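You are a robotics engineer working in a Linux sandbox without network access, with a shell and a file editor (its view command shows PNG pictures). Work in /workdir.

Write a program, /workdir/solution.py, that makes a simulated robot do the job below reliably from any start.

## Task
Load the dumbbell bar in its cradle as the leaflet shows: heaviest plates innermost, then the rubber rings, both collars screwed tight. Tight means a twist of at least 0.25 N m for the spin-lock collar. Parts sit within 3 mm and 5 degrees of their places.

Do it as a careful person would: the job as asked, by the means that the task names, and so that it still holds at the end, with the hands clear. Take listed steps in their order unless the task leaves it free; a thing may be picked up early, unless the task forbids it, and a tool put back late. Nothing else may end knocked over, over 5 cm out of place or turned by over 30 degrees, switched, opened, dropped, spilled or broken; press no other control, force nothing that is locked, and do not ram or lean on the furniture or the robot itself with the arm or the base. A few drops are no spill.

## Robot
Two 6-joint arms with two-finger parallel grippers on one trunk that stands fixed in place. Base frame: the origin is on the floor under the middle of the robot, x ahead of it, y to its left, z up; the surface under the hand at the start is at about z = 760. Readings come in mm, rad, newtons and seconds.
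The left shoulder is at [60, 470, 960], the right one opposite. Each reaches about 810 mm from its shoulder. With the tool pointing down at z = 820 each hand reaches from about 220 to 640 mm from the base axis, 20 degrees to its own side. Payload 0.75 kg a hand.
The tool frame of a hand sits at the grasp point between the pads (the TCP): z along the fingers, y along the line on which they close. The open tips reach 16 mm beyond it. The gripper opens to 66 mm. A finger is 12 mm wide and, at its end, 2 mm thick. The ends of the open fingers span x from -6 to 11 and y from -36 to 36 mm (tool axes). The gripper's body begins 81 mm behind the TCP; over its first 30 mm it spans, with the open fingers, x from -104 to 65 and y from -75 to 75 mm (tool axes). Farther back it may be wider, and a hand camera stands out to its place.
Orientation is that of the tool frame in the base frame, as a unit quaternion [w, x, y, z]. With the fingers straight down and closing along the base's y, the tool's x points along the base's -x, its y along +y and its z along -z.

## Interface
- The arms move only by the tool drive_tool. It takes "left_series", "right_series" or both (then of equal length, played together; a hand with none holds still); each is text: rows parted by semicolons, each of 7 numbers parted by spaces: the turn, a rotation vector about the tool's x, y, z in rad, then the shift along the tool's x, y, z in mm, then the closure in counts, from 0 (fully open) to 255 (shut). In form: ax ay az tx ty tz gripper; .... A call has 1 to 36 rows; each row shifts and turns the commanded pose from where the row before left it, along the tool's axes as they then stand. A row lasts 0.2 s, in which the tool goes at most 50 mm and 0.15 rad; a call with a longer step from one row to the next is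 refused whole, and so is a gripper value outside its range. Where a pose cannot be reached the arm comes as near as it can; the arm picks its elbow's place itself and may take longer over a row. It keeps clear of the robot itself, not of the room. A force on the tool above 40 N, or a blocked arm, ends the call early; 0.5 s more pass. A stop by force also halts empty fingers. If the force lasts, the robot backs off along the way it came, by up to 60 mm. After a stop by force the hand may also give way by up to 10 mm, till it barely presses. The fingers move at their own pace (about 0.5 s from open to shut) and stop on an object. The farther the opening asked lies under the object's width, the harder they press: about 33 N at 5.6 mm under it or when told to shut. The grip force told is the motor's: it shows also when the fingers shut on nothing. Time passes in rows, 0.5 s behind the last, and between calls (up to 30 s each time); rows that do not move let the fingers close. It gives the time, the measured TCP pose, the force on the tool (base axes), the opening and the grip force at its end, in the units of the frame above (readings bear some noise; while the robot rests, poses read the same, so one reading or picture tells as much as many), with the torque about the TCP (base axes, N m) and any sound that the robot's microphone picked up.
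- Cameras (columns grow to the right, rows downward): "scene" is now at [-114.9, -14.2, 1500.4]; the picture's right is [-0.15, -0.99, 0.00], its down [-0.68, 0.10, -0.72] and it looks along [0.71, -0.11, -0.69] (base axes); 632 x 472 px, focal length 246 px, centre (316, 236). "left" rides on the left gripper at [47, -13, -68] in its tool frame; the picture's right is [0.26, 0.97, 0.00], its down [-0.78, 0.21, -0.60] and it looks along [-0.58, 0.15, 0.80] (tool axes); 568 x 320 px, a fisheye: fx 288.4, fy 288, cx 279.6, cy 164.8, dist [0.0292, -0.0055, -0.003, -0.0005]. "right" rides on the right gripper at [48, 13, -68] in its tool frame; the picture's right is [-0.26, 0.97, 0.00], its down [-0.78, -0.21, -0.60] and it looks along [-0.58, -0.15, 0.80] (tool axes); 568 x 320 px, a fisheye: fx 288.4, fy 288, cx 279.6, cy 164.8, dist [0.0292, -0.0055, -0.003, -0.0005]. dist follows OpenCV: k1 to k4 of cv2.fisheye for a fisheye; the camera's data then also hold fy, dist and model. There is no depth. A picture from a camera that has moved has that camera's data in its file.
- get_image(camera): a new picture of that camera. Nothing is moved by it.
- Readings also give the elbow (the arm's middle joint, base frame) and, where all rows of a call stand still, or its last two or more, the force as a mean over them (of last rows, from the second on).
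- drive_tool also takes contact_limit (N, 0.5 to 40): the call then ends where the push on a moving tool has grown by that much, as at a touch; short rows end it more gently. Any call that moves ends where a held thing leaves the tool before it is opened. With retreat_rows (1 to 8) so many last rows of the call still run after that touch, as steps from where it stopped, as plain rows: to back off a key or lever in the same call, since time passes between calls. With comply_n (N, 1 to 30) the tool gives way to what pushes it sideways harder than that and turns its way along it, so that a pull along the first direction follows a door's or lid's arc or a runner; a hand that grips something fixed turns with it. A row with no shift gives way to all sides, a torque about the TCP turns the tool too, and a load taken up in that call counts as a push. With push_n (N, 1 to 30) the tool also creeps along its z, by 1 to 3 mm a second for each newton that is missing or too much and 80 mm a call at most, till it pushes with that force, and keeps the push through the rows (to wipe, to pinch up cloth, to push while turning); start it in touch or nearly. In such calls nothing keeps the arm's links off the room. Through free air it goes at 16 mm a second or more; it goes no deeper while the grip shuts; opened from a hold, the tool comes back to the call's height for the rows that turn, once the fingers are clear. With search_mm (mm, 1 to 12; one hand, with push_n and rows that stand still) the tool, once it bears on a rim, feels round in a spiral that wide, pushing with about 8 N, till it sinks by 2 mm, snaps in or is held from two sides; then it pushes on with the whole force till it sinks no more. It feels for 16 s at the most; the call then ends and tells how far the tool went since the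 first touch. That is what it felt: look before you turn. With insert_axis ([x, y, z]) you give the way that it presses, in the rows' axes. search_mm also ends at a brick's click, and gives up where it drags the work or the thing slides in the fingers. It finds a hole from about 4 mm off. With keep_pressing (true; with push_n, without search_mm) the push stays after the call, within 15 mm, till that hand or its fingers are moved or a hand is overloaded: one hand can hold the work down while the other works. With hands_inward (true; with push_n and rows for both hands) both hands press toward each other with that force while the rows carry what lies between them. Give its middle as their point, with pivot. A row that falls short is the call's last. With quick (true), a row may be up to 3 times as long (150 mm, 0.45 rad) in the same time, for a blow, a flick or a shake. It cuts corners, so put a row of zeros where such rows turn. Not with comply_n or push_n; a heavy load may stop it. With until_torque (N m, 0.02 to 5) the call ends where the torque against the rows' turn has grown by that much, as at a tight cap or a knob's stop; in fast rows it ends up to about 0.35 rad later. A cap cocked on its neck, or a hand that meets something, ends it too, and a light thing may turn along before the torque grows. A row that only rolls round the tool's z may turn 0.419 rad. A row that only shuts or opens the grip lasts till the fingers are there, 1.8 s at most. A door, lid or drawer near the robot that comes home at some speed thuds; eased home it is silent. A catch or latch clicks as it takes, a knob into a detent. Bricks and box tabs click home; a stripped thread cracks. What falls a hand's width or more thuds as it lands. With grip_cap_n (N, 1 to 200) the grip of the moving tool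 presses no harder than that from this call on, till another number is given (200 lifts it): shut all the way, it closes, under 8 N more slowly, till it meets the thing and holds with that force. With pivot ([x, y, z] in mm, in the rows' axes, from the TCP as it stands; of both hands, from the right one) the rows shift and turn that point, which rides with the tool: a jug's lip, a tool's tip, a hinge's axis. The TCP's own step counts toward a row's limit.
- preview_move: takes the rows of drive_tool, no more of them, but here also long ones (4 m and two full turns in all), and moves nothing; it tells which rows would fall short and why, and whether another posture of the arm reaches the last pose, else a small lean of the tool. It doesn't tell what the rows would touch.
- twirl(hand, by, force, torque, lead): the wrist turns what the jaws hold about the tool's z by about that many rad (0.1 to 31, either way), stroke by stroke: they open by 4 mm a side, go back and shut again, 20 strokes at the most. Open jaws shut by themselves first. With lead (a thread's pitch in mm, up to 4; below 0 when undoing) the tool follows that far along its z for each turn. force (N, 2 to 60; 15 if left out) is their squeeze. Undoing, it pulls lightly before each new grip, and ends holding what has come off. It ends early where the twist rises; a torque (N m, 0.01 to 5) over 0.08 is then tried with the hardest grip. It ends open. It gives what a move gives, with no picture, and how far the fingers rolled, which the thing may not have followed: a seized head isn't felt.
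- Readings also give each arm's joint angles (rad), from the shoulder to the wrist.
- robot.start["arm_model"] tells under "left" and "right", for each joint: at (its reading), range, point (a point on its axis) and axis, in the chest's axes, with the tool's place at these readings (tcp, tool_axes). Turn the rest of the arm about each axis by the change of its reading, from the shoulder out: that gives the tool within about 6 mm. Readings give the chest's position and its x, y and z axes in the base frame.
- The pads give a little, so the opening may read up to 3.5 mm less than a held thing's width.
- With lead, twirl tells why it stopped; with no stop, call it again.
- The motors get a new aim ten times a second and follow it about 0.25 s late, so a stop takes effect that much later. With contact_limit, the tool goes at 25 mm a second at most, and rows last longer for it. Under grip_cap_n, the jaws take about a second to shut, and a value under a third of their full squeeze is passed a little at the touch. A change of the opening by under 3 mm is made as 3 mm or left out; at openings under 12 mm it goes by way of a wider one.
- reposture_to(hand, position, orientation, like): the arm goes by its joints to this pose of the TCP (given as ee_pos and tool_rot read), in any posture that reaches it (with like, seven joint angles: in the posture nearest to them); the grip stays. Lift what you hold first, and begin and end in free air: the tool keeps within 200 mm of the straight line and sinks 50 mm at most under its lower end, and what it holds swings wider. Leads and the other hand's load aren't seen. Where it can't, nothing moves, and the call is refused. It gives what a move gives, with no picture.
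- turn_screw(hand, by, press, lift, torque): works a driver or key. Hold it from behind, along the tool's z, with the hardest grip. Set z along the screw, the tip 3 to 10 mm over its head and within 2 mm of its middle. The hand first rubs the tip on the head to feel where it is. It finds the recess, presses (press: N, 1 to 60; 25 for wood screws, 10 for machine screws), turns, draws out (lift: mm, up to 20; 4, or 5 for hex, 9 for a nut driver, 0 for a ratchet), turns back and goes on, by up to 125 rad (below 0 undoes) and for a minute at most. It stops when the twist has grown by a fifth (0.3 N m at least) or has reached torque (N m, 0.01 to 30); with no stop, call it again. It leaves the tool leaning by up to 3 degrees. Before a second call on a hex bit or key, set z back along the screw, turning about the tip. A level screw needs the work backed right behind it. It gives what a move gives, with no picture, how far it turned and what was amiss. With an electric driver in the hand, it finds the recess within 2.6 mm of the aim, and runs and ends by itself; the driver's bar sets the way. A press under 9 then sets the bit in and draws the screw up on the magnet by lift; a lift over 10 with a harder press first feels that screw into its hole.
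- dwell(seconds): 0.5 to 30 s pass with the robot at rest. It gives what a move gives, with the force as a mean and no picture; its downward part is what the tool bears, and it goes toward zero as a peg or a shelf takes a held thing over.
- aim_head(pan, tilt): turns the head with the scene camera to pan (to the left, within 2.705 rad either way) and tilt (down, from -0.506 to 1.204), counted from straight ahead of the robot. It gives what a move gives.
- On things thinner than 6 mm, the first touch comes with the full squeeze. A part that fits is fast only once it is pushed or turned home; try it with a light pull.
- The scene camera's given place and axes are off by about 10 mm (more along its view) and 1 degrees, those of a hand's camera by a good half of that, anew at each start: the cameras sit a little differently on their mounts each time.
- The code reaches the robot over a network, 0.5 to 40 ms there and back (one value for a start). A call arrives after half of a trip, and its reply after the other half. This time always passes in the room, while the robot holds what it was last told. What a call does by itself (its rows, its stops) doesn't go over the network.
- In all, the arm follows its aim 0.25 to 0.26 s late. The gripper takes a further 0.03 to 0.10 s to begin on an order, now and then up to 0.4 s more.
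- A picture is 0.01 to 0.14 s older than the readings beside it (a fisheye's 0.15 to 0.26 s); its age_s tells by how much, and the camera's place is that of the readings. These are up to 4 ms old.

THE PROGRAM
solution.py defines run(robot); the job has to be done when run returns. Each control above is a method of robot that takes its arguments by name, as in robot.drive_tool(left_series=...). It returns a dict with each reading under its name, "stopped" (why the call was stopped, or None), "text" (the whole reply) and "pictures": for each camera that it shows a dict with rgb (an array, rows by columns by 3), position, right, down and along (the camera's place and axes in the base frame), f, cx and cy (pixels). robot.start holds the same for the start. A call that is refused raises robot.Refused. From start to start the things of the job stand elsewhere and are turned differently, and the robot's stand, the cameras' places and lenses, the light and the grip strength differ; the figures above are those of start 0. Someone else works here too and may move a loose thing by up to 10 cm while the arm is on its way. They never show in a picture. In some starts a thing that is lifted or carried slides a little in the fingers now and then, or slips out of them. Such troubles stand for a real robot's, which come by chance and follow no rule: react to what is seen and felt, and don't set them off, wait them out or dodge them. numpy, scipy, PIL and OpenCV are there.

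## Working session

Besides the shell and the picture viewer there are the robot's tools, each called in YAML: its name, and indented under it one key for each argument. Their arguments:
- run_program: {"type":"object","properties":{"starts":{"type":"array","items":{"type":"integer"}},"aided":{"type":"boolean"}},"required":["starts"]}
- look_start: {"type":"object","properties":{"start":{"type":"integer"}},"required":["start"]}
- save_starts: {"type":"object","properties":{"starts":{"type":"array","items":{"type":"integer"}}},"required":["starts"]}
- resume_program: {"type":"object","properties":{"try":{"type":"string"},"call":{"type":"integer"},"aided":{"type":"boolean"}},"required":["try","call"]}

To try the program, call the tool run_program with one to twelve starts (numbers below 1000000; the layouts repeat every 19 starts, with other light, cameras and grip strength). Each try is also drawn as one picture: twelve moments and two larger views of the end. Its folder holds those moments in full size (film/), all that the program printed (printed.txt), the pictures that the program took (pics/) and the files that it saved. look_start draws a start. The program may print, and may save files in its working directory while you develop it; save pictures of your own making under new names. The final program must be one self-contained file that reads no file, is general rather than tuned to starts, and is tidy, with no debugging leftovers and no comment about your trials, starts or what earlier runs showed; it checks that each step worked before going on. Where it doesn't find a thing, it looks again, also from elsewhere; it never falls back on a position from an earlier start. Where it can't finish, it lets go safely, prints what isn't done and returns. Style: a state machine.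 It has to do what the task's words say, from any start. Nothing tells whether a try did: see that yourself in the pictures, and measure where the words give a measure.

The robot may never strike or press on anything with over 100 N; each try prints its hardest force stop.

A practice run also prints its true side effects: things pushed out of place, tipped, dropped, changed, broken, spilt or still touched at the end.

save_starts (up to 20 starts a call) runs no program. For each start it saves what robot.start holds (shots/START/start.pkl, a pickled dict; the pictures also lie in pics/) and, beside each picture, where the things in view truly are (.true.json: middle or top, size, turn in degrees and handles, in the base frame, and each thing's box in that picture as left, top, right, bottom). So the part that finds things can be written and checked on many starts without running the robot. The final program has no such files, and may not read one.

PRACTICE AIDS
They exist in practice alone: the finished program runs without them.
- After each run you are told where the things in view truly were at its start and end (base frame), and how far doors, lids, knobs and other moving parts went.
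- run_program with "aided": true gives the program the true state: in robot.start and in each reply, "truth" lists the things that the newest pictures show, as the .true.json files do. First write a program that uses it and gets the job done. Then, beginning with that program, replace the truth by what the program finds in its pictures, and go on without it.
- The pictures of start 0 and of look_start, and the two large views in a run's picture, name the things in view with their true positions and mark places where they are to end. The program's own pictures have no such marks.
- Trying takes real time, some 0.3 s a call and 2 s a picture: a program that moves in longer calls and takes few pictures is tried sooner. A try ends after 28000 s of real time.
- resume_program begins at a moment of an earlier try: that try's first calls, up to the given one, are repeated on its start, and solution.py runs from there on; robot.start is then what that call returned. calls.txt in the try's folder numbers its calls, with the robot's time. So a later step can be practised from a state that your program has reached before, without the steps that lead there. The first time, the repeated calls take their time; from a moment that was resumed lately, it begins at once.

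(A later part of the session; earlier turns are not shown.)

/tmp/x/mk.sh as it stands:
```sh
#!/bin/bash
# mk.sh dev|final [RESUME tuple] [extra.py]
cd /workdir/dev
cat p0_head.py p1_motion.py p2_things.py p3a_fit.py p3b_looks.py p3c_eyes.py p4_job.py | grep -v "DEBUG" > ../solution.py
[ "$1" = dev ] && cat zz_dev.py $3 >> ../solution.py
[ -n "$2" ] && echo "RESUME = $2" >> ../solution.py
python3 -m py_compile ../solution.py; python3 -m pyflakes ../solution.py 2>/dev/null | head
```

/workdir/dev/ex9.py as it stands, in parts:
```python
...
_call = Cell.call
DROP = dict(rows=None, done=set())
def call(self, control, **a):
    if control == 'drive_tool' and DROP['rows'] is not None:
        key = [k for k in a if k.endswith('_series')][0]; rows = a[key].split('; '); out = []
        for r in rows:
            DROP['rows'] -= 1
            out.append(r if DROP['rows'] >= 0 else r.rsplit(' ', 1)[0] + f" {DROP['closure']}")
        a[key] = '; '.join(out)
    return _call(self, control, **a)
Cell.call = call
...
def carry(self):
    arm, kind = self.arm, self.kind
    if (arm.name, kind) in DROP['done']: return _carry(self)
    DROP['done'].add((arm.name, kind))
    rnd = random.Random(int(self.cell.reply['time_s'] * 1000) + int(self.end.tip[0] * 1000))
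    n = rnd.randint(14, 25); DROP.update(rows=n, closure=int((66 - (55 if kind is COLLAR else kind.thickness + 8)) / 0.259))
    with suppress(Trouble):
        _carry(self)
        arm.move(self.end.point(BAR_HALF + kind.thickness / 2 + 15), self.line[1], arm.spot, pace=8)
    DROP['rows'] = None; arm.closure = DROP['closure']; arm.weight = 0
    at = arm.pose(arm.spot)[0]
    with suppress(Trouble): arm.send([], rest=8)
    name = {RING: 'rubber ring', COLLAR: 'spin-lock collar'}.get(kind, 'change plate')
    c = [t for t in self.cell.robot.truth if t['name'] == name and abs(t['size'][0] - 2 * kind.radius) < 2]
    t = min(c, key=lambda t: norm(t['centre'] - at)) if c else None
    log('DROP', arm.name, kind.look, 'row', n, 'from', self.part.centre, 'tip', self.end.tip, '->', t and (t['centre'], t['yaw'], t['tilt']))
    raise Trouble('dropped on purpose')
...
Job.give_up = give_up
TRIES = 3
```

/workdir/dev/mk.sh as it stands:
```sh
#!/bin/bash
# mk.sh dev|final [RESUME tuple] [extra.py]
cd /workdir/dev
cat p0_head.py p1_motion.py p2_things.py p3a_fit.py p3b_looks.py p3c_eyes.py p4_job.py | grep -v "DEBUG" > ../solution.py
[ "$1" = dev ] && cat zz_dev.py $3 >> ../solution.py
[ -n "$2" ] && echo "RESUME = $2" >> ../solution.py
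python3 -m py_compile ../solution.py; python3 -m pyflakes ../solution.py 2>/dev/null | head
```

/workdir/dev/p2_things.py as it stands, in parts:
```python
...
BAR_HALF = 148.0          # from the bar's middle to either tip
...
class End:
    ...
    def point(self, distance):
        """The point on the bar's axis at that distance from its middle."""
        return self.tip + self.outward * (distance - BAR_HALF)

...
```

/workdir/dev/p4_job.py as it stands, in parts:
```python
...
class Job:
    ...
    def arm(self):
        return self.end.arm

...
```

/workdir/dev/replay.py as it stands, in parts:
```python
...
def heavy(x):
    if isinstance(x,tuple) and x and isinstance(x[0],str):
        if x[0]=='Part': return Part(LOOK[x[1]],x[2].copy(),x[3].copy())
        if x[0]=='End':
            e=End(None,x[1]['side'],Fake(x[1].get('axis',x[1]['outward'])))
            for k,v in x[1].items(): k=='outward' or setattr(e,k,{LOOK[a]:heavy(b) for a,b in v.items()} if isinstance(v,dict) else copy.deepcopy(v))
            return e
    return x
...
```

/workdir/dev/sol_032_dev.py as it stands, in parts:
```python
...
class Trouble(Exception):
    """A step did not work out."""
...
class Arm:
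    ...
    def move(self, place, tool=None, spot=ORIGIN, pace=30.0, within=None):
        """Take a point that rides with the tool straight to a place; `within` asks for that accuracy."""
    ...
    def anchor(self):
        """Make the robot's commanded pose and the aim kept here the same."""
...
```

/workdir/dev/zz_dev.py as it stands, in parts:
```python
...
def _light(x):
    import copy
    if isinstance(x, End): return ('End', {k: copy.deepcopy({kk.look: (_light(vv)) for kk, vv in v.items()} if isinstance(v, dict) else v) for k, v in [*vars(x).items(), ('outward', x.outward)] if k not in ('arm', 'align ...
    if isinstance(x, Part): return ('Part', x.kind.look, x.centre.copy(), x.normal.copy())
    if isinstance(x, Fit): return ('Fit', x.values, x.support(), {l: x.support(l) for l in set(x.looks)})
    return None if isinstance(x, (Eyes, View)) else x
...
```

```bash
cd /workdir; sed -i 's/    if isinstance(x, Part): return (.Part., x.kind.look/    if isinstance(x, Kind): return ("Kind", x.look)\n&/; s/if isinstance(v, dict) else v) for k, v in \[\*vars/if isinstance(v, dict) else _light(v)) for k, v in [*vars/' dev/zz_dev.py; sed -i "s/        if x\[0\]=='Part':/        if x[0]=='Kind': return LOOK[x[1]]\n&/; s/if isinstance(v,dict) else copy.deepcopy(v))/if isinstance(v,dict) else heavy(copy.deepcopy(v)))/" dev/replay.py; for s in 0 1 13 17; do echo "## $s"; grep "DROP\|   find\|TROUBLE\|GAVE\|STEP\|refine.*NONE" runs/033_start$s/out.txt | sed 's/the force on the tool.*measured one//; s/ bar \[.*//' | cut -c1-150 | grep -v "dropped on"; done
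```

```text
## 0
   find #22 moved [-20.8   1.5   5.9] err [11.  -5.8  7.2] n [ 1.6 57.   0.3] | 0.74/149 met0.81 red0.67
DROP left red row 20 from [353.4 225.  839.2] tip [534.9 164.7 849.3] -> ([551.0, 198.0, 823.0], -37.0, 75)
   find #48 NONE | 
   find #50 NONE | 
   find #52 NONE | 
!! TROUBLE the left 1 kg plate is not to be seen | part [552, 186, 819] y-78 t62
   find #60 NONE | 
   find #62 NONE | 
   find #64 NONE | 
!! TROUBLE the left 1 kg plate is not to be seen | part [552, 186, 819] y-78 t62
   find #72 NONE | 
   find #74 NONE | 
   find #76 NONE | 
!! TROUBLE the left 1 kg plate is not to be seen | part [552, 186, 819] y-78 t62
GAVE UP left red
   find #81 moved [-11.6  22.9   8.4] err [12.4 -4.5  9.1] n [ -0.1 -57.    0.7] | 0.79/153 met0.77 red0.77
DROP right red row 18 from [ 365.7 -197.7  842.1] tip [ 538.  -130.8  848.7] -> ([492.0, -171.0, 825.0], -1.0, 90)
   find #108 NONE | 0.36/156 met0.21 red0.44 ; 0.34/157 met0.14 red0.44 ; 0.26/147 met0.28 red0.24 ; 0.21/150 met0.19 red0.21 ; 0.20/148 met0.21 red0.
   find #110 NONE | 0.43/130 met0.29 red0.50 ; 0.42/128 met0.27 red0.49 ; 0.36/131 met0.50 red0.27 ; 0.36/145 met0.17 red0.45 ; 0.29/147 met0.44 red0.
   find #112 NONE | 0.36/149 met0.23 red0.42 ; 0.26/126 met0.37 red0.20 ; 0.29/126 met0.40 red0.23 ; 0.23/112 met0.23 red0.21 ; 0.19/93 met0.34 red0.0
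!! TROUBLE the right 1 kg plate is not to be seen 
   find #120 NONE | 0.40/145 met0.29 red0.44 ; 0.38/143 met0.27 red0.42 ; 0.20/150 met0.16 red0.22 ; 0.25/153 met0.39 red0.17 ; 0.17/146 met0.30 red0.
   find #122 NONE | 0.36/129 met0.23 red0.42 ; 0.43/126 met0.29 red0.49 ; 0.38/135 met0.18 red0.49 ; 0.27/154 met0.18 red0.31 ; 0.20/149 met0.25 red0.
   find #124 moved [  3.4 -17.3  -8. ] err [nan nan nan] n [ 55.2 -14.3  -0.7] | 0.40/138 met0.29 red0.45 ; 0.25/116 met0.20 red0.27 ; 0.25/129 met0.3
   refine #126 NONE | 0.18/139 met0.27 red0.12 ; 0.54/136 met0.94 red0.32
!! TROUBLE the right 1 kg plate is no longer where it was 
   find #137 NONE | 0.39/154 met0.25 red0.46 ; 0.33/148 met0.11 red0.45 ; 0.28/144 met0.23 red0.30 ; 0.20/149 met0.28 red0.15 ; 0.18/152 met0.21 red0.
   find #139 NONE | 0.34/125 met0.27 red0.38 ; 0.41/126 met0.40 red0.40 ; 0.39/126 met0.56 red0.27 ; 0.29/151 met0.19 red0.34 ; 0.22/146 met0.19 red0.
   find #141 NONE | 0.38/151 met0.26 red0.42 ; 0.27/160 met0.38 red0.21 ; 0.22/151 met0.25 red0.20 ; 0.34/140 met0.46 red0.26 ; 0.20/140 met0.35 red0.
!! TROUBLE the right 1 kg plate is not to be seen 
GAVE UP right red
## 1
   find #22 moved [ -7.3 -25.1   6.3] err [ 8.6 -2.6  7.8] n [ 2.2 57.   0.1] | 0.74/141 met0.67 red0.76
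DROP left red row 24 from [294.  280.4 838. ] tip [484.4 216.9 849.2] -> ([482.0, 249.0, 824.0], -88.0, 86)
   find #49 moved [  0.9 -15.1  -0.8] err [11.5  3.   8.7] n [-1.9 57.   0.5] | 0.19/131 met0.34 red0.07 ; 0.19/138 met0.37 red0.07 ; 0.29/133 met0.44
STEP OK
   find #108 moved [ -7.2 -10.4   3.9] err [4.4 1.7 4. ] n [ -0.4 -57.    0.5] | 0.77/151 met0.89 red0.67
DROP right red row 23 from [ 307.4 -147.3  836.6] tip [480.  -74.5 849.8] -> ([467.0, -98.0, 825.0], -45.0, 80)
!! TROUBLE the right end of the bar is not where it was | part [459, -92, 823] y-44 t75
!! TROUBLE the right end of the bar is not where it was | part [459, -92, 823] y-44 t75
   find #151 moved [-15.9 -13.2  -3.9] err [7.1 2.8 6.7] n [ -5.9 -54.8  14.5] | 0.33/150 met0.33 red0.31 ; 0.22/169 met0.35 red0.15 ; 0.25/149 met0.3
!! TROUBLE the right arm was stopped: stopped in row 2 (right hand):  | part [459, -92, 823] y-44 t75
GAVE UP right red
   find #174 moved [-22.1 -23.7   1.6] err [-1.1 -0.4  3.2] n [ 2.1 57.  -0.2] | 0.76/133 blu0.78 met0.68
DROP left blue row 20 from [289.4 153.3 827.4] tip [473.6 222.1 850.3] -> ([477.0, 263.0, 817.0], 1.0, 90)
!! TROUBLE the left end of the bar is not where it was | part [471, 261, 816] y-89 t88
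   find #213 moved [ -9.5 -17.7  -6.7] err [-0.1  5.3  1.8] n [-0.4 57.   0.7] | 0.24/93 blu0.16 met0.32 ; 0.23/130 blu0.10 met0.39 ; 0.19/128 blu0.05
STEP OK
   find #270 moved [-16.7 -22.2   3.7] err [-2.9  3.7  1.1] n [ 1.3 57.   1. ] | 0.85/117 met0.89 yel0.77
DROP left yellow row 14 from [299.3 385.9 817.1] tip [473.7 220.  851.5] -> ([464.0, 237.0, 807.0], -176.0, 90)
   find #296 moved [-12.3 -11.5  -6.8] err [0.4 7.  1.2] n [-4.3 56.8  0.3] | 0.33/113 met0.53 yel0.13 ; 0.28/113 met0.46 yel0.11 ; 0.36/112 met0.54 y
!! TROUBLE the left arm was stopped: stopped in row 2 (left hand):  | part [464, 237, 807] y-176 t90
   find #316 moved [ -4.8 -13.3  -5.1] err [0.7 5.9 1.8] n [-4.6 56.8  0.3] | 0.41/106 met0.56 yel0.25 ; 0.30/117 met0.42 yel0.18 ; 0.29/114 met0.53 y
!! TROUBLE the left arm was stopped: stopped in row 5 (left hand):  | part [464, 237, 807] y-176 t90
   find #332 moved [-17.4  -8.5  -7.1] err [1.9 7.5 0.9] n [-4.3 56.8  0.5] | 0.38/113 met0.53 yel0.23 ; 0.34/116 met0.46 yel0.23 ; 0.29/115 met0.47 y
!! TROUBLE the left arm was stopped: stopped in row 3 (left hand):  | part [464, 237, 807] y-176 t90
GAVE UP left yellow
## 13
   find #22 moved [-9.3 25.3 -6.6] err [-6.7  9.9 -6.6] n [-0.1 57.   0.2] | 0.81/143 met0.82 red0.77
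DROP left red row 20 from [295.7 151.8 826.9] tip [472.   62.3 851. ] -> ([473.0, 80.0, 824.0], -91.0, 79)
   find #51 moved [145.5 -55.2  -3.7] err [-31.8  16.6  -0.8] n [ 3.4 56.4  7.4] | 0.33/120 met0.46 red0.20 ; 0.36/121 met0.49 red0.24 ; 0.37/112 met0
!! TROUBLE the left arm was stopped: stopped in row 2 (left hand):  | part [473, 79, 824] y-91 t79
!! TROUBLE the left end of the bar is not where it was | part [473, 79, 824] y-91 t79
   find #79 moved [ -6.7  24.6 -10.2] err [-6.5  2.8 -3.2] n [ 2.2 56.2  9.3] | 0.25/154 met0.53 red0.09 ; 0.26/149 met0.54 red0.09 ; 0.22/129 met0.31
!! TROUBLE the left arm was stopped: stopped in row 2 (left hand):  | part [473, 79, 824] y-91 t79
GAVE UP left red
   find #98 moved [ 8.5 14.4  3. ] err [ 4.7 -3.8  4.2] n [ -0.4 -57.    0.7] | 0.77/146 met0.74 red0.76
DROP right red row 14 from [ 305.6 -302.1  836.6] tip [ 478.5 -232.2  848.8] -> ([466.0, -257.0, 823.0], -91.0, 75)
!! TROUBLE the right end of the bar is not where it was | part [467, -248, 822] y-92 t69
!! TROUBLE the right end of the bar is not where it was | part [467, -248, 822] y-92 t69
   find #138 moved [173.5  56.6  -7.4] err [12.1  2.5  7.2] n [ 45.7 -33.9  -3.7] | 0.34/128 met0.35 red0.32 ; 0.40/131 met0.37 red0.40 ; 0.36/126 met
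   refine #140 NONE | 0.26/128 met0.45 red0.15 ; 0.38/140 met0.38 red0.37
!! TROUBLE the right 1 kg plate is no longer where it was | part [467, -248, 822] y-92 t69
GAVE UP right red
## 17
   find #22 moved [-6.2  9.8 -4.7] err [ 1.7 16.3 -3.9] n [-0.3 57.   2.1] | 0.68/146 met0.67 red0.67
DROP left red row 18 from [369.  213.5 835. ] tip [526.4 130.5 850.1] -> ([519.0, 142.0, 824.0], -92.0, 85)
   find #48 moved [124.9 -47.  -19.5] err [-5.1 18.5 -8.6] n [ 1.7 57.   0.7] | 0.36/126 met0.51 red0.24 ; 0.38/124 met0.51 red0.26 ; 0.35/118 met0.49
STEP OK
   find #115 moved [-6.1 -4.5  0.3] err [ 0.2 -3.8  0.8] n [ -3.5 -56.9   0.8] | 0.82/146 met0.75 red0.83
DROP right red row 23 from [ 355.4 -253.1  837.9] tip [ 525.4 -169.2  849.6] -> ([521.0, -196.0, 824.0], -88.0, 80)
!! TROUBLE the right end of the bar is not where it was | part [521, -192, 824] y-88 t78
!! TROUBLE the right end of the bar is not where it was | part [521, -192, 824] y-88 t78
   find #156 NONE | 0.34/127 met0.47 red0.22 ; 0.33/128 met0.44 red0.23 ; 0.42/129 met0.58 red0.29 ; 0.36/125 met0.47 red0.26 ; 0.48/116 met0.47 red0.
   find #158 NONE | 0.34/124 met0.37 red0.30 ; 0.36/124 met0.37 red0.34 ; 0.36/126 met0.42 red0.29 ; 0.35/123 met0.39 red0.31 ; 0.47/115 met0.56 red0.
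   find #160 moved [170.4  62.1 -10. ] err [4.8 1.  3.9] n [ 26.  -50.6  -3.2] | 0.25/126 met0.40 red0.12 ; 0.30/135 met0.46 red0.19 ; 0.30/129 met0.4
   refine #162 NONE | 0.38/147 met0.42 red0.35 ; 0.54/89 met0.73 red0.40
!! TROUBLE the right 1 kg plate is no longer where it was | part [521, -192, 824] y-88 t78
GAVE UP right red
   find #170 moved [5.8 0.  2.5] err [14.3  3.3  1.8] n [ 0.4 57.   0.7] | 0.77/130 blu0.72 met0.81
DROP left blue row 17 from [368.4  58.3 828.5] tip [533.6 123.  852.4] -> ([526.0, 138.0, 815.0], -90.0, 71)
   find #199 NONE | 
   find #201 moved [157.   78.4  -6.9] err [-0.6 -1.3  6.6] n [30.3 48.2 -2.2] | 0.31/117 blu0.23 met0.39 ; 0.39/113 blu0.23 met0.54 ; 0.61/108 blu0.8
   refine #206 NONE | 0.17/124 blu0.10 met0.32 ; 0.30/91 blu0.27 met0.32
!! TROUBLE the left 0.75 kg plate is no longer where it was | part [544, 149, 810] y-82 t57
   find #218 moved [ 19.5  21.7 -13. ] err [ 7.5 -0.1 -1.4] n [40.8 39.6  3.4] | 0.33/140 blu0.29 met0.37 ; 0.68/127 blu0.93 met0.32 ; 0.66/127 blu0.8
   refine #220 NONE | 0.47/114 blu0.30 met0.72 ; 0.49/115 blu0.30 met0.77
!! TROUBLE the left 0.75 kg plate is no longer where it was | part [545, 151, 809] y-84 t55
   find #231 NONE | 0.30/138 blu0.34 met0.23 ; 0.33/138 blu0.47 met0.11 ; 0.43/129 blu0.22 met0.70 ; 0.42/128 blu0.21 met0.68 ; 0.27/128 blu0.22 met0.
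   find #233 NONE | 0.39/119 blu0.28 met0.51 ; 0.37/123 blu0.26 met0.49 ; 0.32/123 blu0.12 met0.54 ; 0.31/114 blu0.14 met0.47 ; 0.34/104 blu0.22 met0.
   find #235 moved [ 1.7 -0.4 -1. ] err [ 9.2 -0.5 -2.4] n [37.6 42.7  4. ] | 0.36/143 blu0.28 met0.46 ; 0.39/139 blu0.39 met0.37 ; 0.66/129 blu0.88 m
   refine #240 NONE | 0.09/159 blu0.03 met0.24 ; 0.21/153 blu0.11 met0.45
!! TROUBLE the left 0.75 kg plate is no longer where it was | part [550, 159, 765] y-93 t0
GAVE UP left blue
```

```bash
cd /workdir/dev; python3 - <<'E'
s=open('ex9.py').read()
s=s.replace('''            out.append(r if DROP['rows'] >= 0 else r.rsplit(' ', 1)[0] + f" {DROP['closure']}")
        a[key] = '; '.join(out)
''','''            if DROP['rows'] >= -2: out.append(r if DROP['rows'] >= 0 else r.rsplit(' ', 1)[0] + f" {DROP['closure']}")
        a[key] = '; '.join(out)
        if DROP['rows'] < 0:
            _call(self, control, **a); DROP['rows'] = None; JOB.arm.closure = DROP['closure']; JOB.arm.anchor(); raise Trouble('x')
''')
s=s.replace("n = rnd.randint(14, 25)","n = rnd.randint(9, 24)").replace("kind.thickness + 8","kind.thickness + 5")
s=s.replace("        arm.move(self.end.point(BAR_HALF + kind.thickness / 2 + 15), self.line[1], arm.spot, pace=8)\n","        arm.move(self.end.point(BAR_HALF + kind.thickness / 2 + 25), self.line[1], arm.spot, pace=3)\n")
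s=s.replace("TRIES = 3","TRIES = 2")
open('ex9.py','w').write(s)
E
./mk.sh dev "" ex9.py
```

```text
(no output)
```

run_program:
  starts: [0,1,13,17]
  aided: true

```text
start 0: the program ran to its end; ended at 738 s after 525 calls; force stops 2, the hardest at 41 N; side effects: none; picture: runs/034_start0/film.png
truly, at the start (base frame, mm): change plate middle [348.0, 327.0, 815.0], turned 88.0 degrees; change plate middle [348.0, 235.0, 833.0], turned 87.0 degrees; rubber ring middle [349.0, 189.0, 794.0], turned 88.0 degrees; change plate middle [349.0, 143.0, 803.0], turned 88.0 degrees; change plate middle [349.0, 97.0, 825.0], turned 87.0 degrees; change plate middle [355.0, -65.0, 825.0], turned 172.0 degrees; rubber ring middle [355.0, -111.0, 794.0], turned 172.0 degrees; change plate middle [355.0, -157.0, 803.0], turned 172.0 degrees; change plate middle [355.0, -203.0, 833.0], turned 170.0 degrees; change plate middle [355.0, -295.0, 815.0], turned 172.0 degrees; spin-lock collar middle [348.0, 281.0, 796.0], turned -89.0 degrees; spin-lock collar middle [355.0, -249.0, 796.0], turned -91.0 degrees; plate holder middle [358.0, -180.0, 797.0], turned -90.0 degrees; dumbbell bar middle [525.0, 20.0, 850.0], turned -90.0 degrees; plate holder middle [352.0, 212.0, 797.0], turned -90.0 degrees; loading cradle middle [525.0, 20.0, 812.0], turned -90.0 degrees
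truly, at the end (base frame, mm): change plate middle [524.0, 256.0, 765.0], turned 106.0 degrees; change plate middle [524.0, 101.0, 849.0], turned -179.0 degrees; rubber ring middle [349.0, 189.0, 794.0], turned 172.0 degrees; change plate middle [349.0, 143.0, 804.0], turned 179.0 degrees; change plate middle [524.0, 115.0, 849.0], turned -179.0 degrees; change plate middle [526.0, -71.0, 849.0], turned 177.0 degrees; rubber ring middle [355.0, -111.0, 794.0], turned -30.0 degrees; change plate middle [355.0, -157.0, 804.0], turned 14.0 degrees; change plate middle [526.0, -61.0, 849.0], turned -3.0 degrees; change plate middle [522.0, -140.0, 807.0], turned -26.0 degrees; spin-lock collar middle [348.0, 281.0, 796.0], turned -89.0 degrees; spin-lock collar middle [355.0, -249.0, 796.0], turned -77.0 degrees; plate holder middle [351.0, 212.0, 797.0], turned -90.0 degrees; plate holder middle [358.0, -180.0, 797.0], turned -90.0 degrees; table box left latch middle [637.0, -377.0, 879.0], turned to 148.0 degrees (shut 0.0, open 150.0); teal t-shirt middle [398.0, -685.0, 790.0], its own corners (two of the hem, then the upper outer ends) [[321.0, -665.0, 762.0], [387.0, -714.0, 765.0], [386.0, -771.0, 761.0], [343.0, -596.0, 761.0]], the middle of its top edge [497.0, -710.0, 769.0], 18% lying open
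truly, parts that move: table box left latch turns from 0 (shut) to 150 (open) degrees: 148 at the start, 148 to 148 on the way, 148 at the end
Trouble in carry: dropped on purpose
Trouble in carry: dropped on purpose
Trouble in find: the right 1 kg plate is not to be seen
Trouble in carry: dropped on purpose
Trouble in carry: dropped on purpose
Trouble in find: the right 0.75 kg plate is not to be seen
Trouble in carry: dropped on purpose
Trouble in grasp: the left 0.5 kg plate is no longer where it was
Trouble in grasp: the left 0.5 kg plate is no longer where it was
Trouble in carry: dropped on purpose
Trouble in grasp: the right arm was stopped: stopped in row 5 (right hand): the force on the tool passed its limit at 40 N (the readings are from after the stop); the commanded pose is now the measured one
Trouble in grasp: the right arm was stopped: stopped in row 4 (right hand): the force on the tool passed its limit at 41 N (the readings are from after the stop); the commanded pose is now the measured one

start 1: the program ran to its end; ended at 428 s after 295 calls; force stops 0; side effects: none; picture: runs/034_start1/film.png
truly, at the start (base frame, mm): change plate middle [300.0, 384.0, 815.0], turned 86.0 degrees; change plate middle [296.0, 292.0, 833.0], turned 86.0 degrees; rubber ring middle [294.0, 246.0, 794.0], turned 86.0 degrees; change plate middle [293.0, 200.0, 803.0], turned 86.0 degrees; change plate middle [291.0, 154.0, 825.0], turned 86.0 degrees; change plate middle [305.0, -15.0, 825.0], turned 172.0 degrees; rubber ring middle [305.0, -61.0, 794.0], turned 172.0 degrees; change plate middle [305.0, -107.0, 803.0], turned 172.0 degrees; change plate middle [305.0, -153.0, 833.0], turned 170.0 degrees; change plate middle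 [305.0, -245.0, 815.0], turned 172.0 degrees; spin-lock collar middle [298.0, 338.0, 796.0], turned -92.0 degrees; spin-lock collar middle [305.0, -199.0, 796.0], turned -91.0 degrees; plate holder middle [308.0, -130.0, 797.0], turned -90.0 degrees; dumbbell bar middle [475.0, 70.0, 850.0], turned -90.0 degrees; plate holder middle [298.0, 269.0, 797.0], turned -92.0 degrees; loading cradle middle [475.0, 70.0, 812.0], turned -90.0 degrees
truly, at the end (base frame, mm): change plate middle [300.0, 385.0, 816.0], turned 12.0 degrees; change plate middle [476.0, 150.0, 849.0], turned -1.0 degrees; rubber ring middle [294.0, 247.0, 794.0], turned 5.0 degrees; change plate middle [293.0, 201.0, 804.0], turned 6.0 degrees; change plate middle [482.0, 243.0, 814.0], turned -75.0 degrees; change plate middle [461.0, -91.0, 816.0], turned -153.0 degrees; rubber ring middle [305.0, -61.0, 794.0], turned 5.0 degrees; change plate middle [305.0, -107.0, 804.0], turned 6.0 degrees; change plate middle [474.0, -10.0, 849.0], turned -1.0 degrees; change plate middle [305.0, -245.0, 816.0], turned 109.0 degrees; spin-lock collar middle [298.0, 338.0, 796.0], turned -92.0 degrees; spin-lock collar middle [305.0, -199.0, 796.0], turned -91.0 degrees; plate holder middle [298.0, 269.0, 797.0], turned -92.0 degrees; table box left latch middle [587.0, -327.0, 879.0], turned to 148.0 degrees (shut 0.0, open 150.0); teal t-shirt middle [348.0, -635.0, 790.0], its own corners (two of the hem, then the upper outer ends) [[271.0, -615.0, 762.0], [337.0, -664.0, 765.0], [336.0, -721.0, 761.0], [293.0, -546.0, 761.0]], the middle of its top edge [447.0, -660.0, 769.0], 18% lying open; storage box middle [590.0, -500.0, 840.0], turned -89.0 degrees
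truly, parts that move: table box left latch turns from 0 (shut) to 150 (open) degrees: 148 at the start, 148 to 148 on the way, 148 at the end
Trouble in carry: dropped on purpose
Trouble in carry: dropped on purpose
Trouble in find: the right 1 kg plate is not to be seen
Trouble in carry: dropped on purpose
Trouble in find: the left 0.75 kg plate is not to be seen
Trouble in find: the left 0.75 kg plate is not to be seen
Trouble in carry: dropped on purpose
Trouble in push: the right end of the bar is not where it was
Trouble in push: the right end of the bar is not where it was

start 13: the program ran to its end; ended at 286 s after 187 calls; force stops 0; side effects: none; picture: runs/034_start13/film.png
truly, at the start (base frame, mm): change plate middle [295.0, 227.0, 815.0], turned 87.0 degrees; change plate middle [294.0, 135.0, 833.0], turned 87.0 degrees; rubber ring middle [294.0, 89.0, 794.0], turned 87.0 degrees; change plate middle [293.0, 43.0, 803.0], turned 87.0 degrees; change plate middle [293.0, -3.0, 825.0], turned 87.0 degrees; change plate middle [305.0, -165.0, 825.0], turned 172.0 degrees; rubber ring middle [305.0, -211.0, 794.0], turned 172.0 degrees; change plate middle [305.0, -257.0, 803.0], turned 172.0 degrees; change plate middle [305.0, -303.0, 833.0], turned 170.0 degrees; change plate middle [305.0, -395.0, 815.0], turned 172.0 degrees; spin-lock collar middle [295.0, 181.0, 796.0], turned -90.0 degrees; spin-lock collar middle [305.0, -349.0, 796.0], turned -91.0 degrees; plate holder middle [297.0, 112.0, 797.0], turned -91.0 degrees; dumbbell bar middle [475.0, -80.0, 850.0], turned -90.0 degrees; loading cradle middle [475.0, -80.0, 812.0], turned -90.0 degrees; plate holder middle [308.0, -280.0, 797.0], turned -90.0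 degrees
truly, at the end (base frame, mm): change plate middle [295.0, 228.0, 816.0], turned 1.0 degrees; change plate middle [474.0, 1.0, 849.0], turned -178.0 degrees; rubber ring middle [294.0, 90.0, 794.0], turned -158.0 degrees; change plate middle [293.0, 44.0, 804.0], turned 177.0 degrees; change plate middle [498.0, 82.0, 816.0], turned -41.0 degrees; change plate middle [305.0, -165.0, 825.0], turned -109.0 degrees; rubber ring middle [305.0, -211.0, 794.0], turned -110.0 degrees; change plate middle [305.0, -257.0, 803.0], turned -110.0 degrees; change plate middle [458.0, -252.0, 819.0], turned -77.0 degrees; change plate middle [305.0, -395.0, 816.0], turned -114.0 degrees; spin-lock collar middle [295.0, 182.0, 796.0], turned -90.0 degrees; spin-lock collar middle [305.0, -349.0, 796.0], turned -91.0 degrees; plate holder middle [308.0, -280.0, 797.0], turned -90.0 degrees; table box left latch middle [587.0, -477.0, 879.0], turned to 148.0 degrees (shut 0.0, open 150.0); plate holder middle [297.0, 113.0, 797.0], turned -91.0 degrees; dumbbell bar middle [474.0, -80.0, 850.0], turned -90.0 degrees
truly, parts that move: table box left latch turns from 0 (shut) to 150 (open) degrees: 148 at the start, 148 to 148 on the way, 148 at the end
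Trouble in carry: dropped on purpose
Trouble in carry: dropped on purpose
Trouble in sight_bar: the right end of the bar is not where it was
Trouble in sight_bar: the right end of the bar is not where it was
Trouble in carry: dropped on purpose
Trouble in find: the left 0.75 kg plate is not to be seen
Trouble in push: the left end of the bar is not where it was

start 17: the program ran to its end; ended at 365 s after 266 calls; force stops 0; side effects: none; picture: runs/034_start17/film.png
truly, at the start (base frame, mm): change plate middle [355.0, 285.0, 815.0], turned 88.0 degrees; change plate middle [355.0, 193.0, 833.0], turned 87.0 degrees; rubber ring middle [355.0, 147.0, 794.0], turned 88.0 degrees; change plate middle [355.0, 101.0, 803.0], turned 88.0 degrees; change plate middle [355.0, 55.0, 825.0], turned 88.0 degrees; change plate middle [350.0, -118.0, 825.0], turned 171.0 degrees; rubber ring middle [349.0, -164.0, 794.0], turned 171.0 degrees; change plate middle [348.0, -210.0, 803.0], turned 171.0 degrees; change plate middle [347.0, -256.0, 833.0], turned 169.0 degrees; change plate middle [345.0, -348.0, 815.0], turned 171.0 degrees; spin-lock collar middle [355.0, 239.0, 796.0], turned -89.0 degrees; spin-lock collar middle [346.0, -302.0, 796.0], turned -92.0 degrees; plate holder middle [358.0, 170.0, 797.0], turned -90.0 degrees; dumbbell bar middle [525.0, -30.0, 850.0], turned -90.0 degrees; plate holder middle [350.0, -233.0, 797.0], turned -91.0 degrees; loading cradle middle [525.0, -30.0, 812.0], turned -90.0 degrees
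truly, at the end (base frame, mm): change plate middle [1040.0, 205.0, 807.0], turned -1.0 degrees; change plate middle [524.0, 51.0, 849.0], turned -179.0 degrees; rubber ring middle [355.0, 148.0, 794.0], turned -179.0 degrees; change plate middle [355.0, 102.0, 804.0], turned 178.0 degrees; change plate middle [524.0, 61.0, 849.0], turned 0.0 degrees; change plate middle [350.0, -118.0, 826.0], turned 179.0 degrees; rubber ring middle [349.0, -164.0, 794.0], turned -178.0 degrees; change plate middle [348.0, -210.0, 804.0], turned 179.0 degrees; change plate middle [943.0, -270.0, 825.0], turned -176.0 degrees; change plate middle [345.0, -348.0, 816.0], turned -3.0 degrees; spin-lock collar middle [355.0, 240.0, 796.0], turned -84.0 degrees; spin-lock collar middle [346.0, -302.0, 796.0], turned -92.0 degrees; plate holder middle [350.0, -234.0, 797.0], turned -91.0 degrees; plate holder middle [358.0, 171.0, 797.0], turned -90.0 degrees; table box left latch middle [637.0, -427.0, 879.0], turned to 148.0 degrees (shut 0.0, open 150.0); teal t-shirt middle [398.0, -735.0, 790.0], its own corners (two of the hem, then the upper outer ends) [[321.0, -715.0, 762.0], [387.0, -764.0, 765.0], [386.0, -821.0, 761.0], [343.0, -646.0, 761.0]], the middle of its top edge [497.0, -760.0, 769.0], 18% lying open
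truly, parts that move: table box left latch turns from 0 (shut) to 150 (open) degrees: 148 at the start, 148 to 148 on the way, 148 at the end
Trouble in carry: dropped on purpose
Trouble in carry: dropped on purpose
Trouble in find: the right 1 kg plate is not to be seen
Trouble in find: the right 1 kg plate is not to be seen
Trouble in carry: dropped on purpose
Trouble in carry: dropped on purpose
Trouble in find: the left 0.5 kg plate is not to be seen
Trouble in find: the left 0.5 kg plate is not to be seen
```

```bash
cd /workdir; for s in 0 1 13 17; do echo "## $s"; awk '/DROP/{p=1} /STEP|GAVE/{print; p=0} p' runs/034_start$s/out.txt | grep "DROP\|   find\|TROUBLE\|GAVE\|STEP\|refine.*NONE" | sed 's/the force on the tool.*measured one//; s/ bar \[.*//; s/|  *0.*//; s/from \[[^]]*\]//' | cut -c1-130 | grep -v "dropped on" | uniq -w 8; done
```

```text
## 0
DROP left red row 21  tip [535.3 164.9 849.4] -> ([531.0, 212.0, 824.0], -88.0, 90)
   find #48 moved [-15.2   3.5   0.8] err [16.2 -2.6  9.3] n [ 0.4 57.   0.8] 
STEP OK
DROP right red row 20  tip [ 539.  -129.2  848.9] -> ([527.0, -169.0, 824.0], -90.0, 87)
   find #137 NONE | 
!! TROUBLE the right 1 kg plate is not to be seen | part [527, -172, 824] y-90 t90
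   find #149 moved [-2.1  3.5  2.6] err [ 19.6 -10.4  11.2] n [ -1.1 -57.    0.8] 
STEP OK
DROP left blue row 20  tip [528.6 167.  850.5] -> ([527.0, 213.0, 817.0], 0.0, 90)
   find #246 moved [-25.6   3.8  -4.1] err [ 7.5 -1.2  2.2] n [ 0.4 57.   0.5] 
STEP OK
DROP right blue row 15  tip [ 537.3 -137.5  851. ] -> ([575.0, -176.0, 817.0], 180.0, 90)
   find #326 NONE | 
!! TROUBLE the right 0.75 kg plate is not to be seen | part [524, 115, 849] y-180 t90
   find #342 moved [-14.2   2.   -2.8] err [ 13.8 -14.3   2.8] n [ -1.2 -57.    0.4] 
STEP OK
DROP left yellow row 23  tip [528.  165.2 850. ] -> ([524.0, 256.0, 765.0], 106.0, 180)
   find #434 NONE 
   refine #438 NONE 
!! TROUBLE the left 0.5 kg plate is no longer where it was | part [524, 256, 765] y106 t180
   find #453 NONE 
   refine #457 NONE 
!! TROUBLE the left 0.5 kg plate is no longer where it was | part [524, 256, 765] y106 t180
GAVE UP left yellow
DROP right yellow row 16  tip [ 537.8 -139.1  850.8] -> ([522.0, -140.0, 807.0], -26.0, 81)
   find #498 moved [-4.1  3.9 -2.4] err [ 15.6 -12.8   4.1] n [ -1.5 -56.4   8.1] 
!! TROUBLE the right arm was stopped: stopped in row 5 (right hand):  | part [522, -140, 807] y-26 t81
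   find #514 moved [-0.1 -2.2 -4.7] err [ 17.1 -12.9   2.4] n [ -2.  -56.3   8.7] 
!! TROUBLE the right arm was stopped: stopped in row 4 (right hand):  | part [522, -140, 807] y-26 t81
GAVE UP right yellow
## 1
DROP left red row 12  tip [484.  216.9 849.4] -> ([553.0, 273.0, 825.0], 0.0, 90)
   find #45 moved [ -3.7 -14.5  -1.4] err [9.7 5.6 7.4] n [ 0.7 57.   1. ] 
STEP OK
DROP right red row 14  tip [478.9 -74.3 849.8] -> ([477.0, -124.0, 825.0], 179.0, 90)
   find #126 NONE | 
!! TROUBLE the right 1 kg plate is not to be seen | part [477, -124, 825] y179 t90
   find #138 moved [  9.2 -10.9   2.3] err [7.9 4.6 7.7] n [ -0.5 -57.    0.3] 
STEP OK
DROP left blue row 23  tip [479.6 224.5 852.9] -> ([482.0, 243.0, 814.0], -75.0, 66)
   find #223 NONE | 
!! TROUBLE the left 0.75 kg plate is not to be seen | part [305, -15, 826] y-153 t90
   find #235 NONE | 
!! TROUBLE the left 0.75 kg plate is not to be seen | part [305, -15, 826] y-153 t90
GAVE UP left blue
DROP right blue row 13  tip [473.9 -73.6 850.3] -> ([461.0, -91.0, 816.0], -153.0, 80)
!! TROUBLE the right end of the bar is not where it was | part [461, -91, 816] y-153 t80
GAVE UP right blue
## 13
DROP left red row 15  tip [474.9  71.1 850. ] -> ([475.0, 107.0, 825.0], 179.0, 90)
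   find #44 moved [ 2.2 15.7 -7.5] err [-2.9  6.   0.7] n [ 1.7 57.   0.2] 
STEP OK
DROP right red row 22  tip [ 481.3 -232.8  848.9] -> ([458.0, -252.0, 819.0], -77.0, 62)
!! TROUBLE the right end of the bar is not where it was | part [458, -252, 819] y-77 t62
GAVE UP right red
DROP left blue row 15  tip [473.5  68.8 850.4] -> ([498.0, 82.0, 816.0], -41.0, 73)
   find #169 NONE | 
!! TROUBLE the left 0.75 kg plate is not to be seen | part [305, -165, 825] y-109 t90
GAVE UP left blue
## 17
DROP left red row 18  tip [526.3 130.1 850.1] -> ([519.0, 148.0, 825.0], 177.0, 90)
   find #47 moved [ -0.9  10.7 -12.2] err [ 0.1 14.9 -4.6] n [ 2.6 56.9  0.2] 
STEP OK
DROP right red row 9  tip [ 524.2 -168.2  849.6] -> ([524.0, 51.0, 849.0], 180.0, 90)
   find #122 NONE | 
!! TROUBLE the right 1 kg plate is not to be seen | part [524, 51, 849] y180 t90
   find #134 NONE | 
!! TROUBLE the right 1 kg plate is not to be seen | part [524, 51, 849] y180 t90
GAVE UP right red
DROP left blue row 14  tip [537.2 123.  851.2] -> ([589.0, 161.0, 817.0], 0.0, 90)
   find #169 moved [ 6.4  1.8 -6.4] err [12.3  6.2 -0.8] n [ 0.4 57.   0.2] 
STEP OK
DROP left yellow row 10  tip [536.1 123.7 851.4] -> ([345.0, -348.0, 816.0], -3.0, 90)
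   find #249 NONE | 
!! TROUBLE the left 0.5 kg plate is not to be seen | part [345, -348, 816] y-3 t90
   find #261 NONE | 
!! TROUBLE the left 0.5 kg plate is not to be seen | part [345, -348, 816] y-3 t90
GAVE UP left yellow
```

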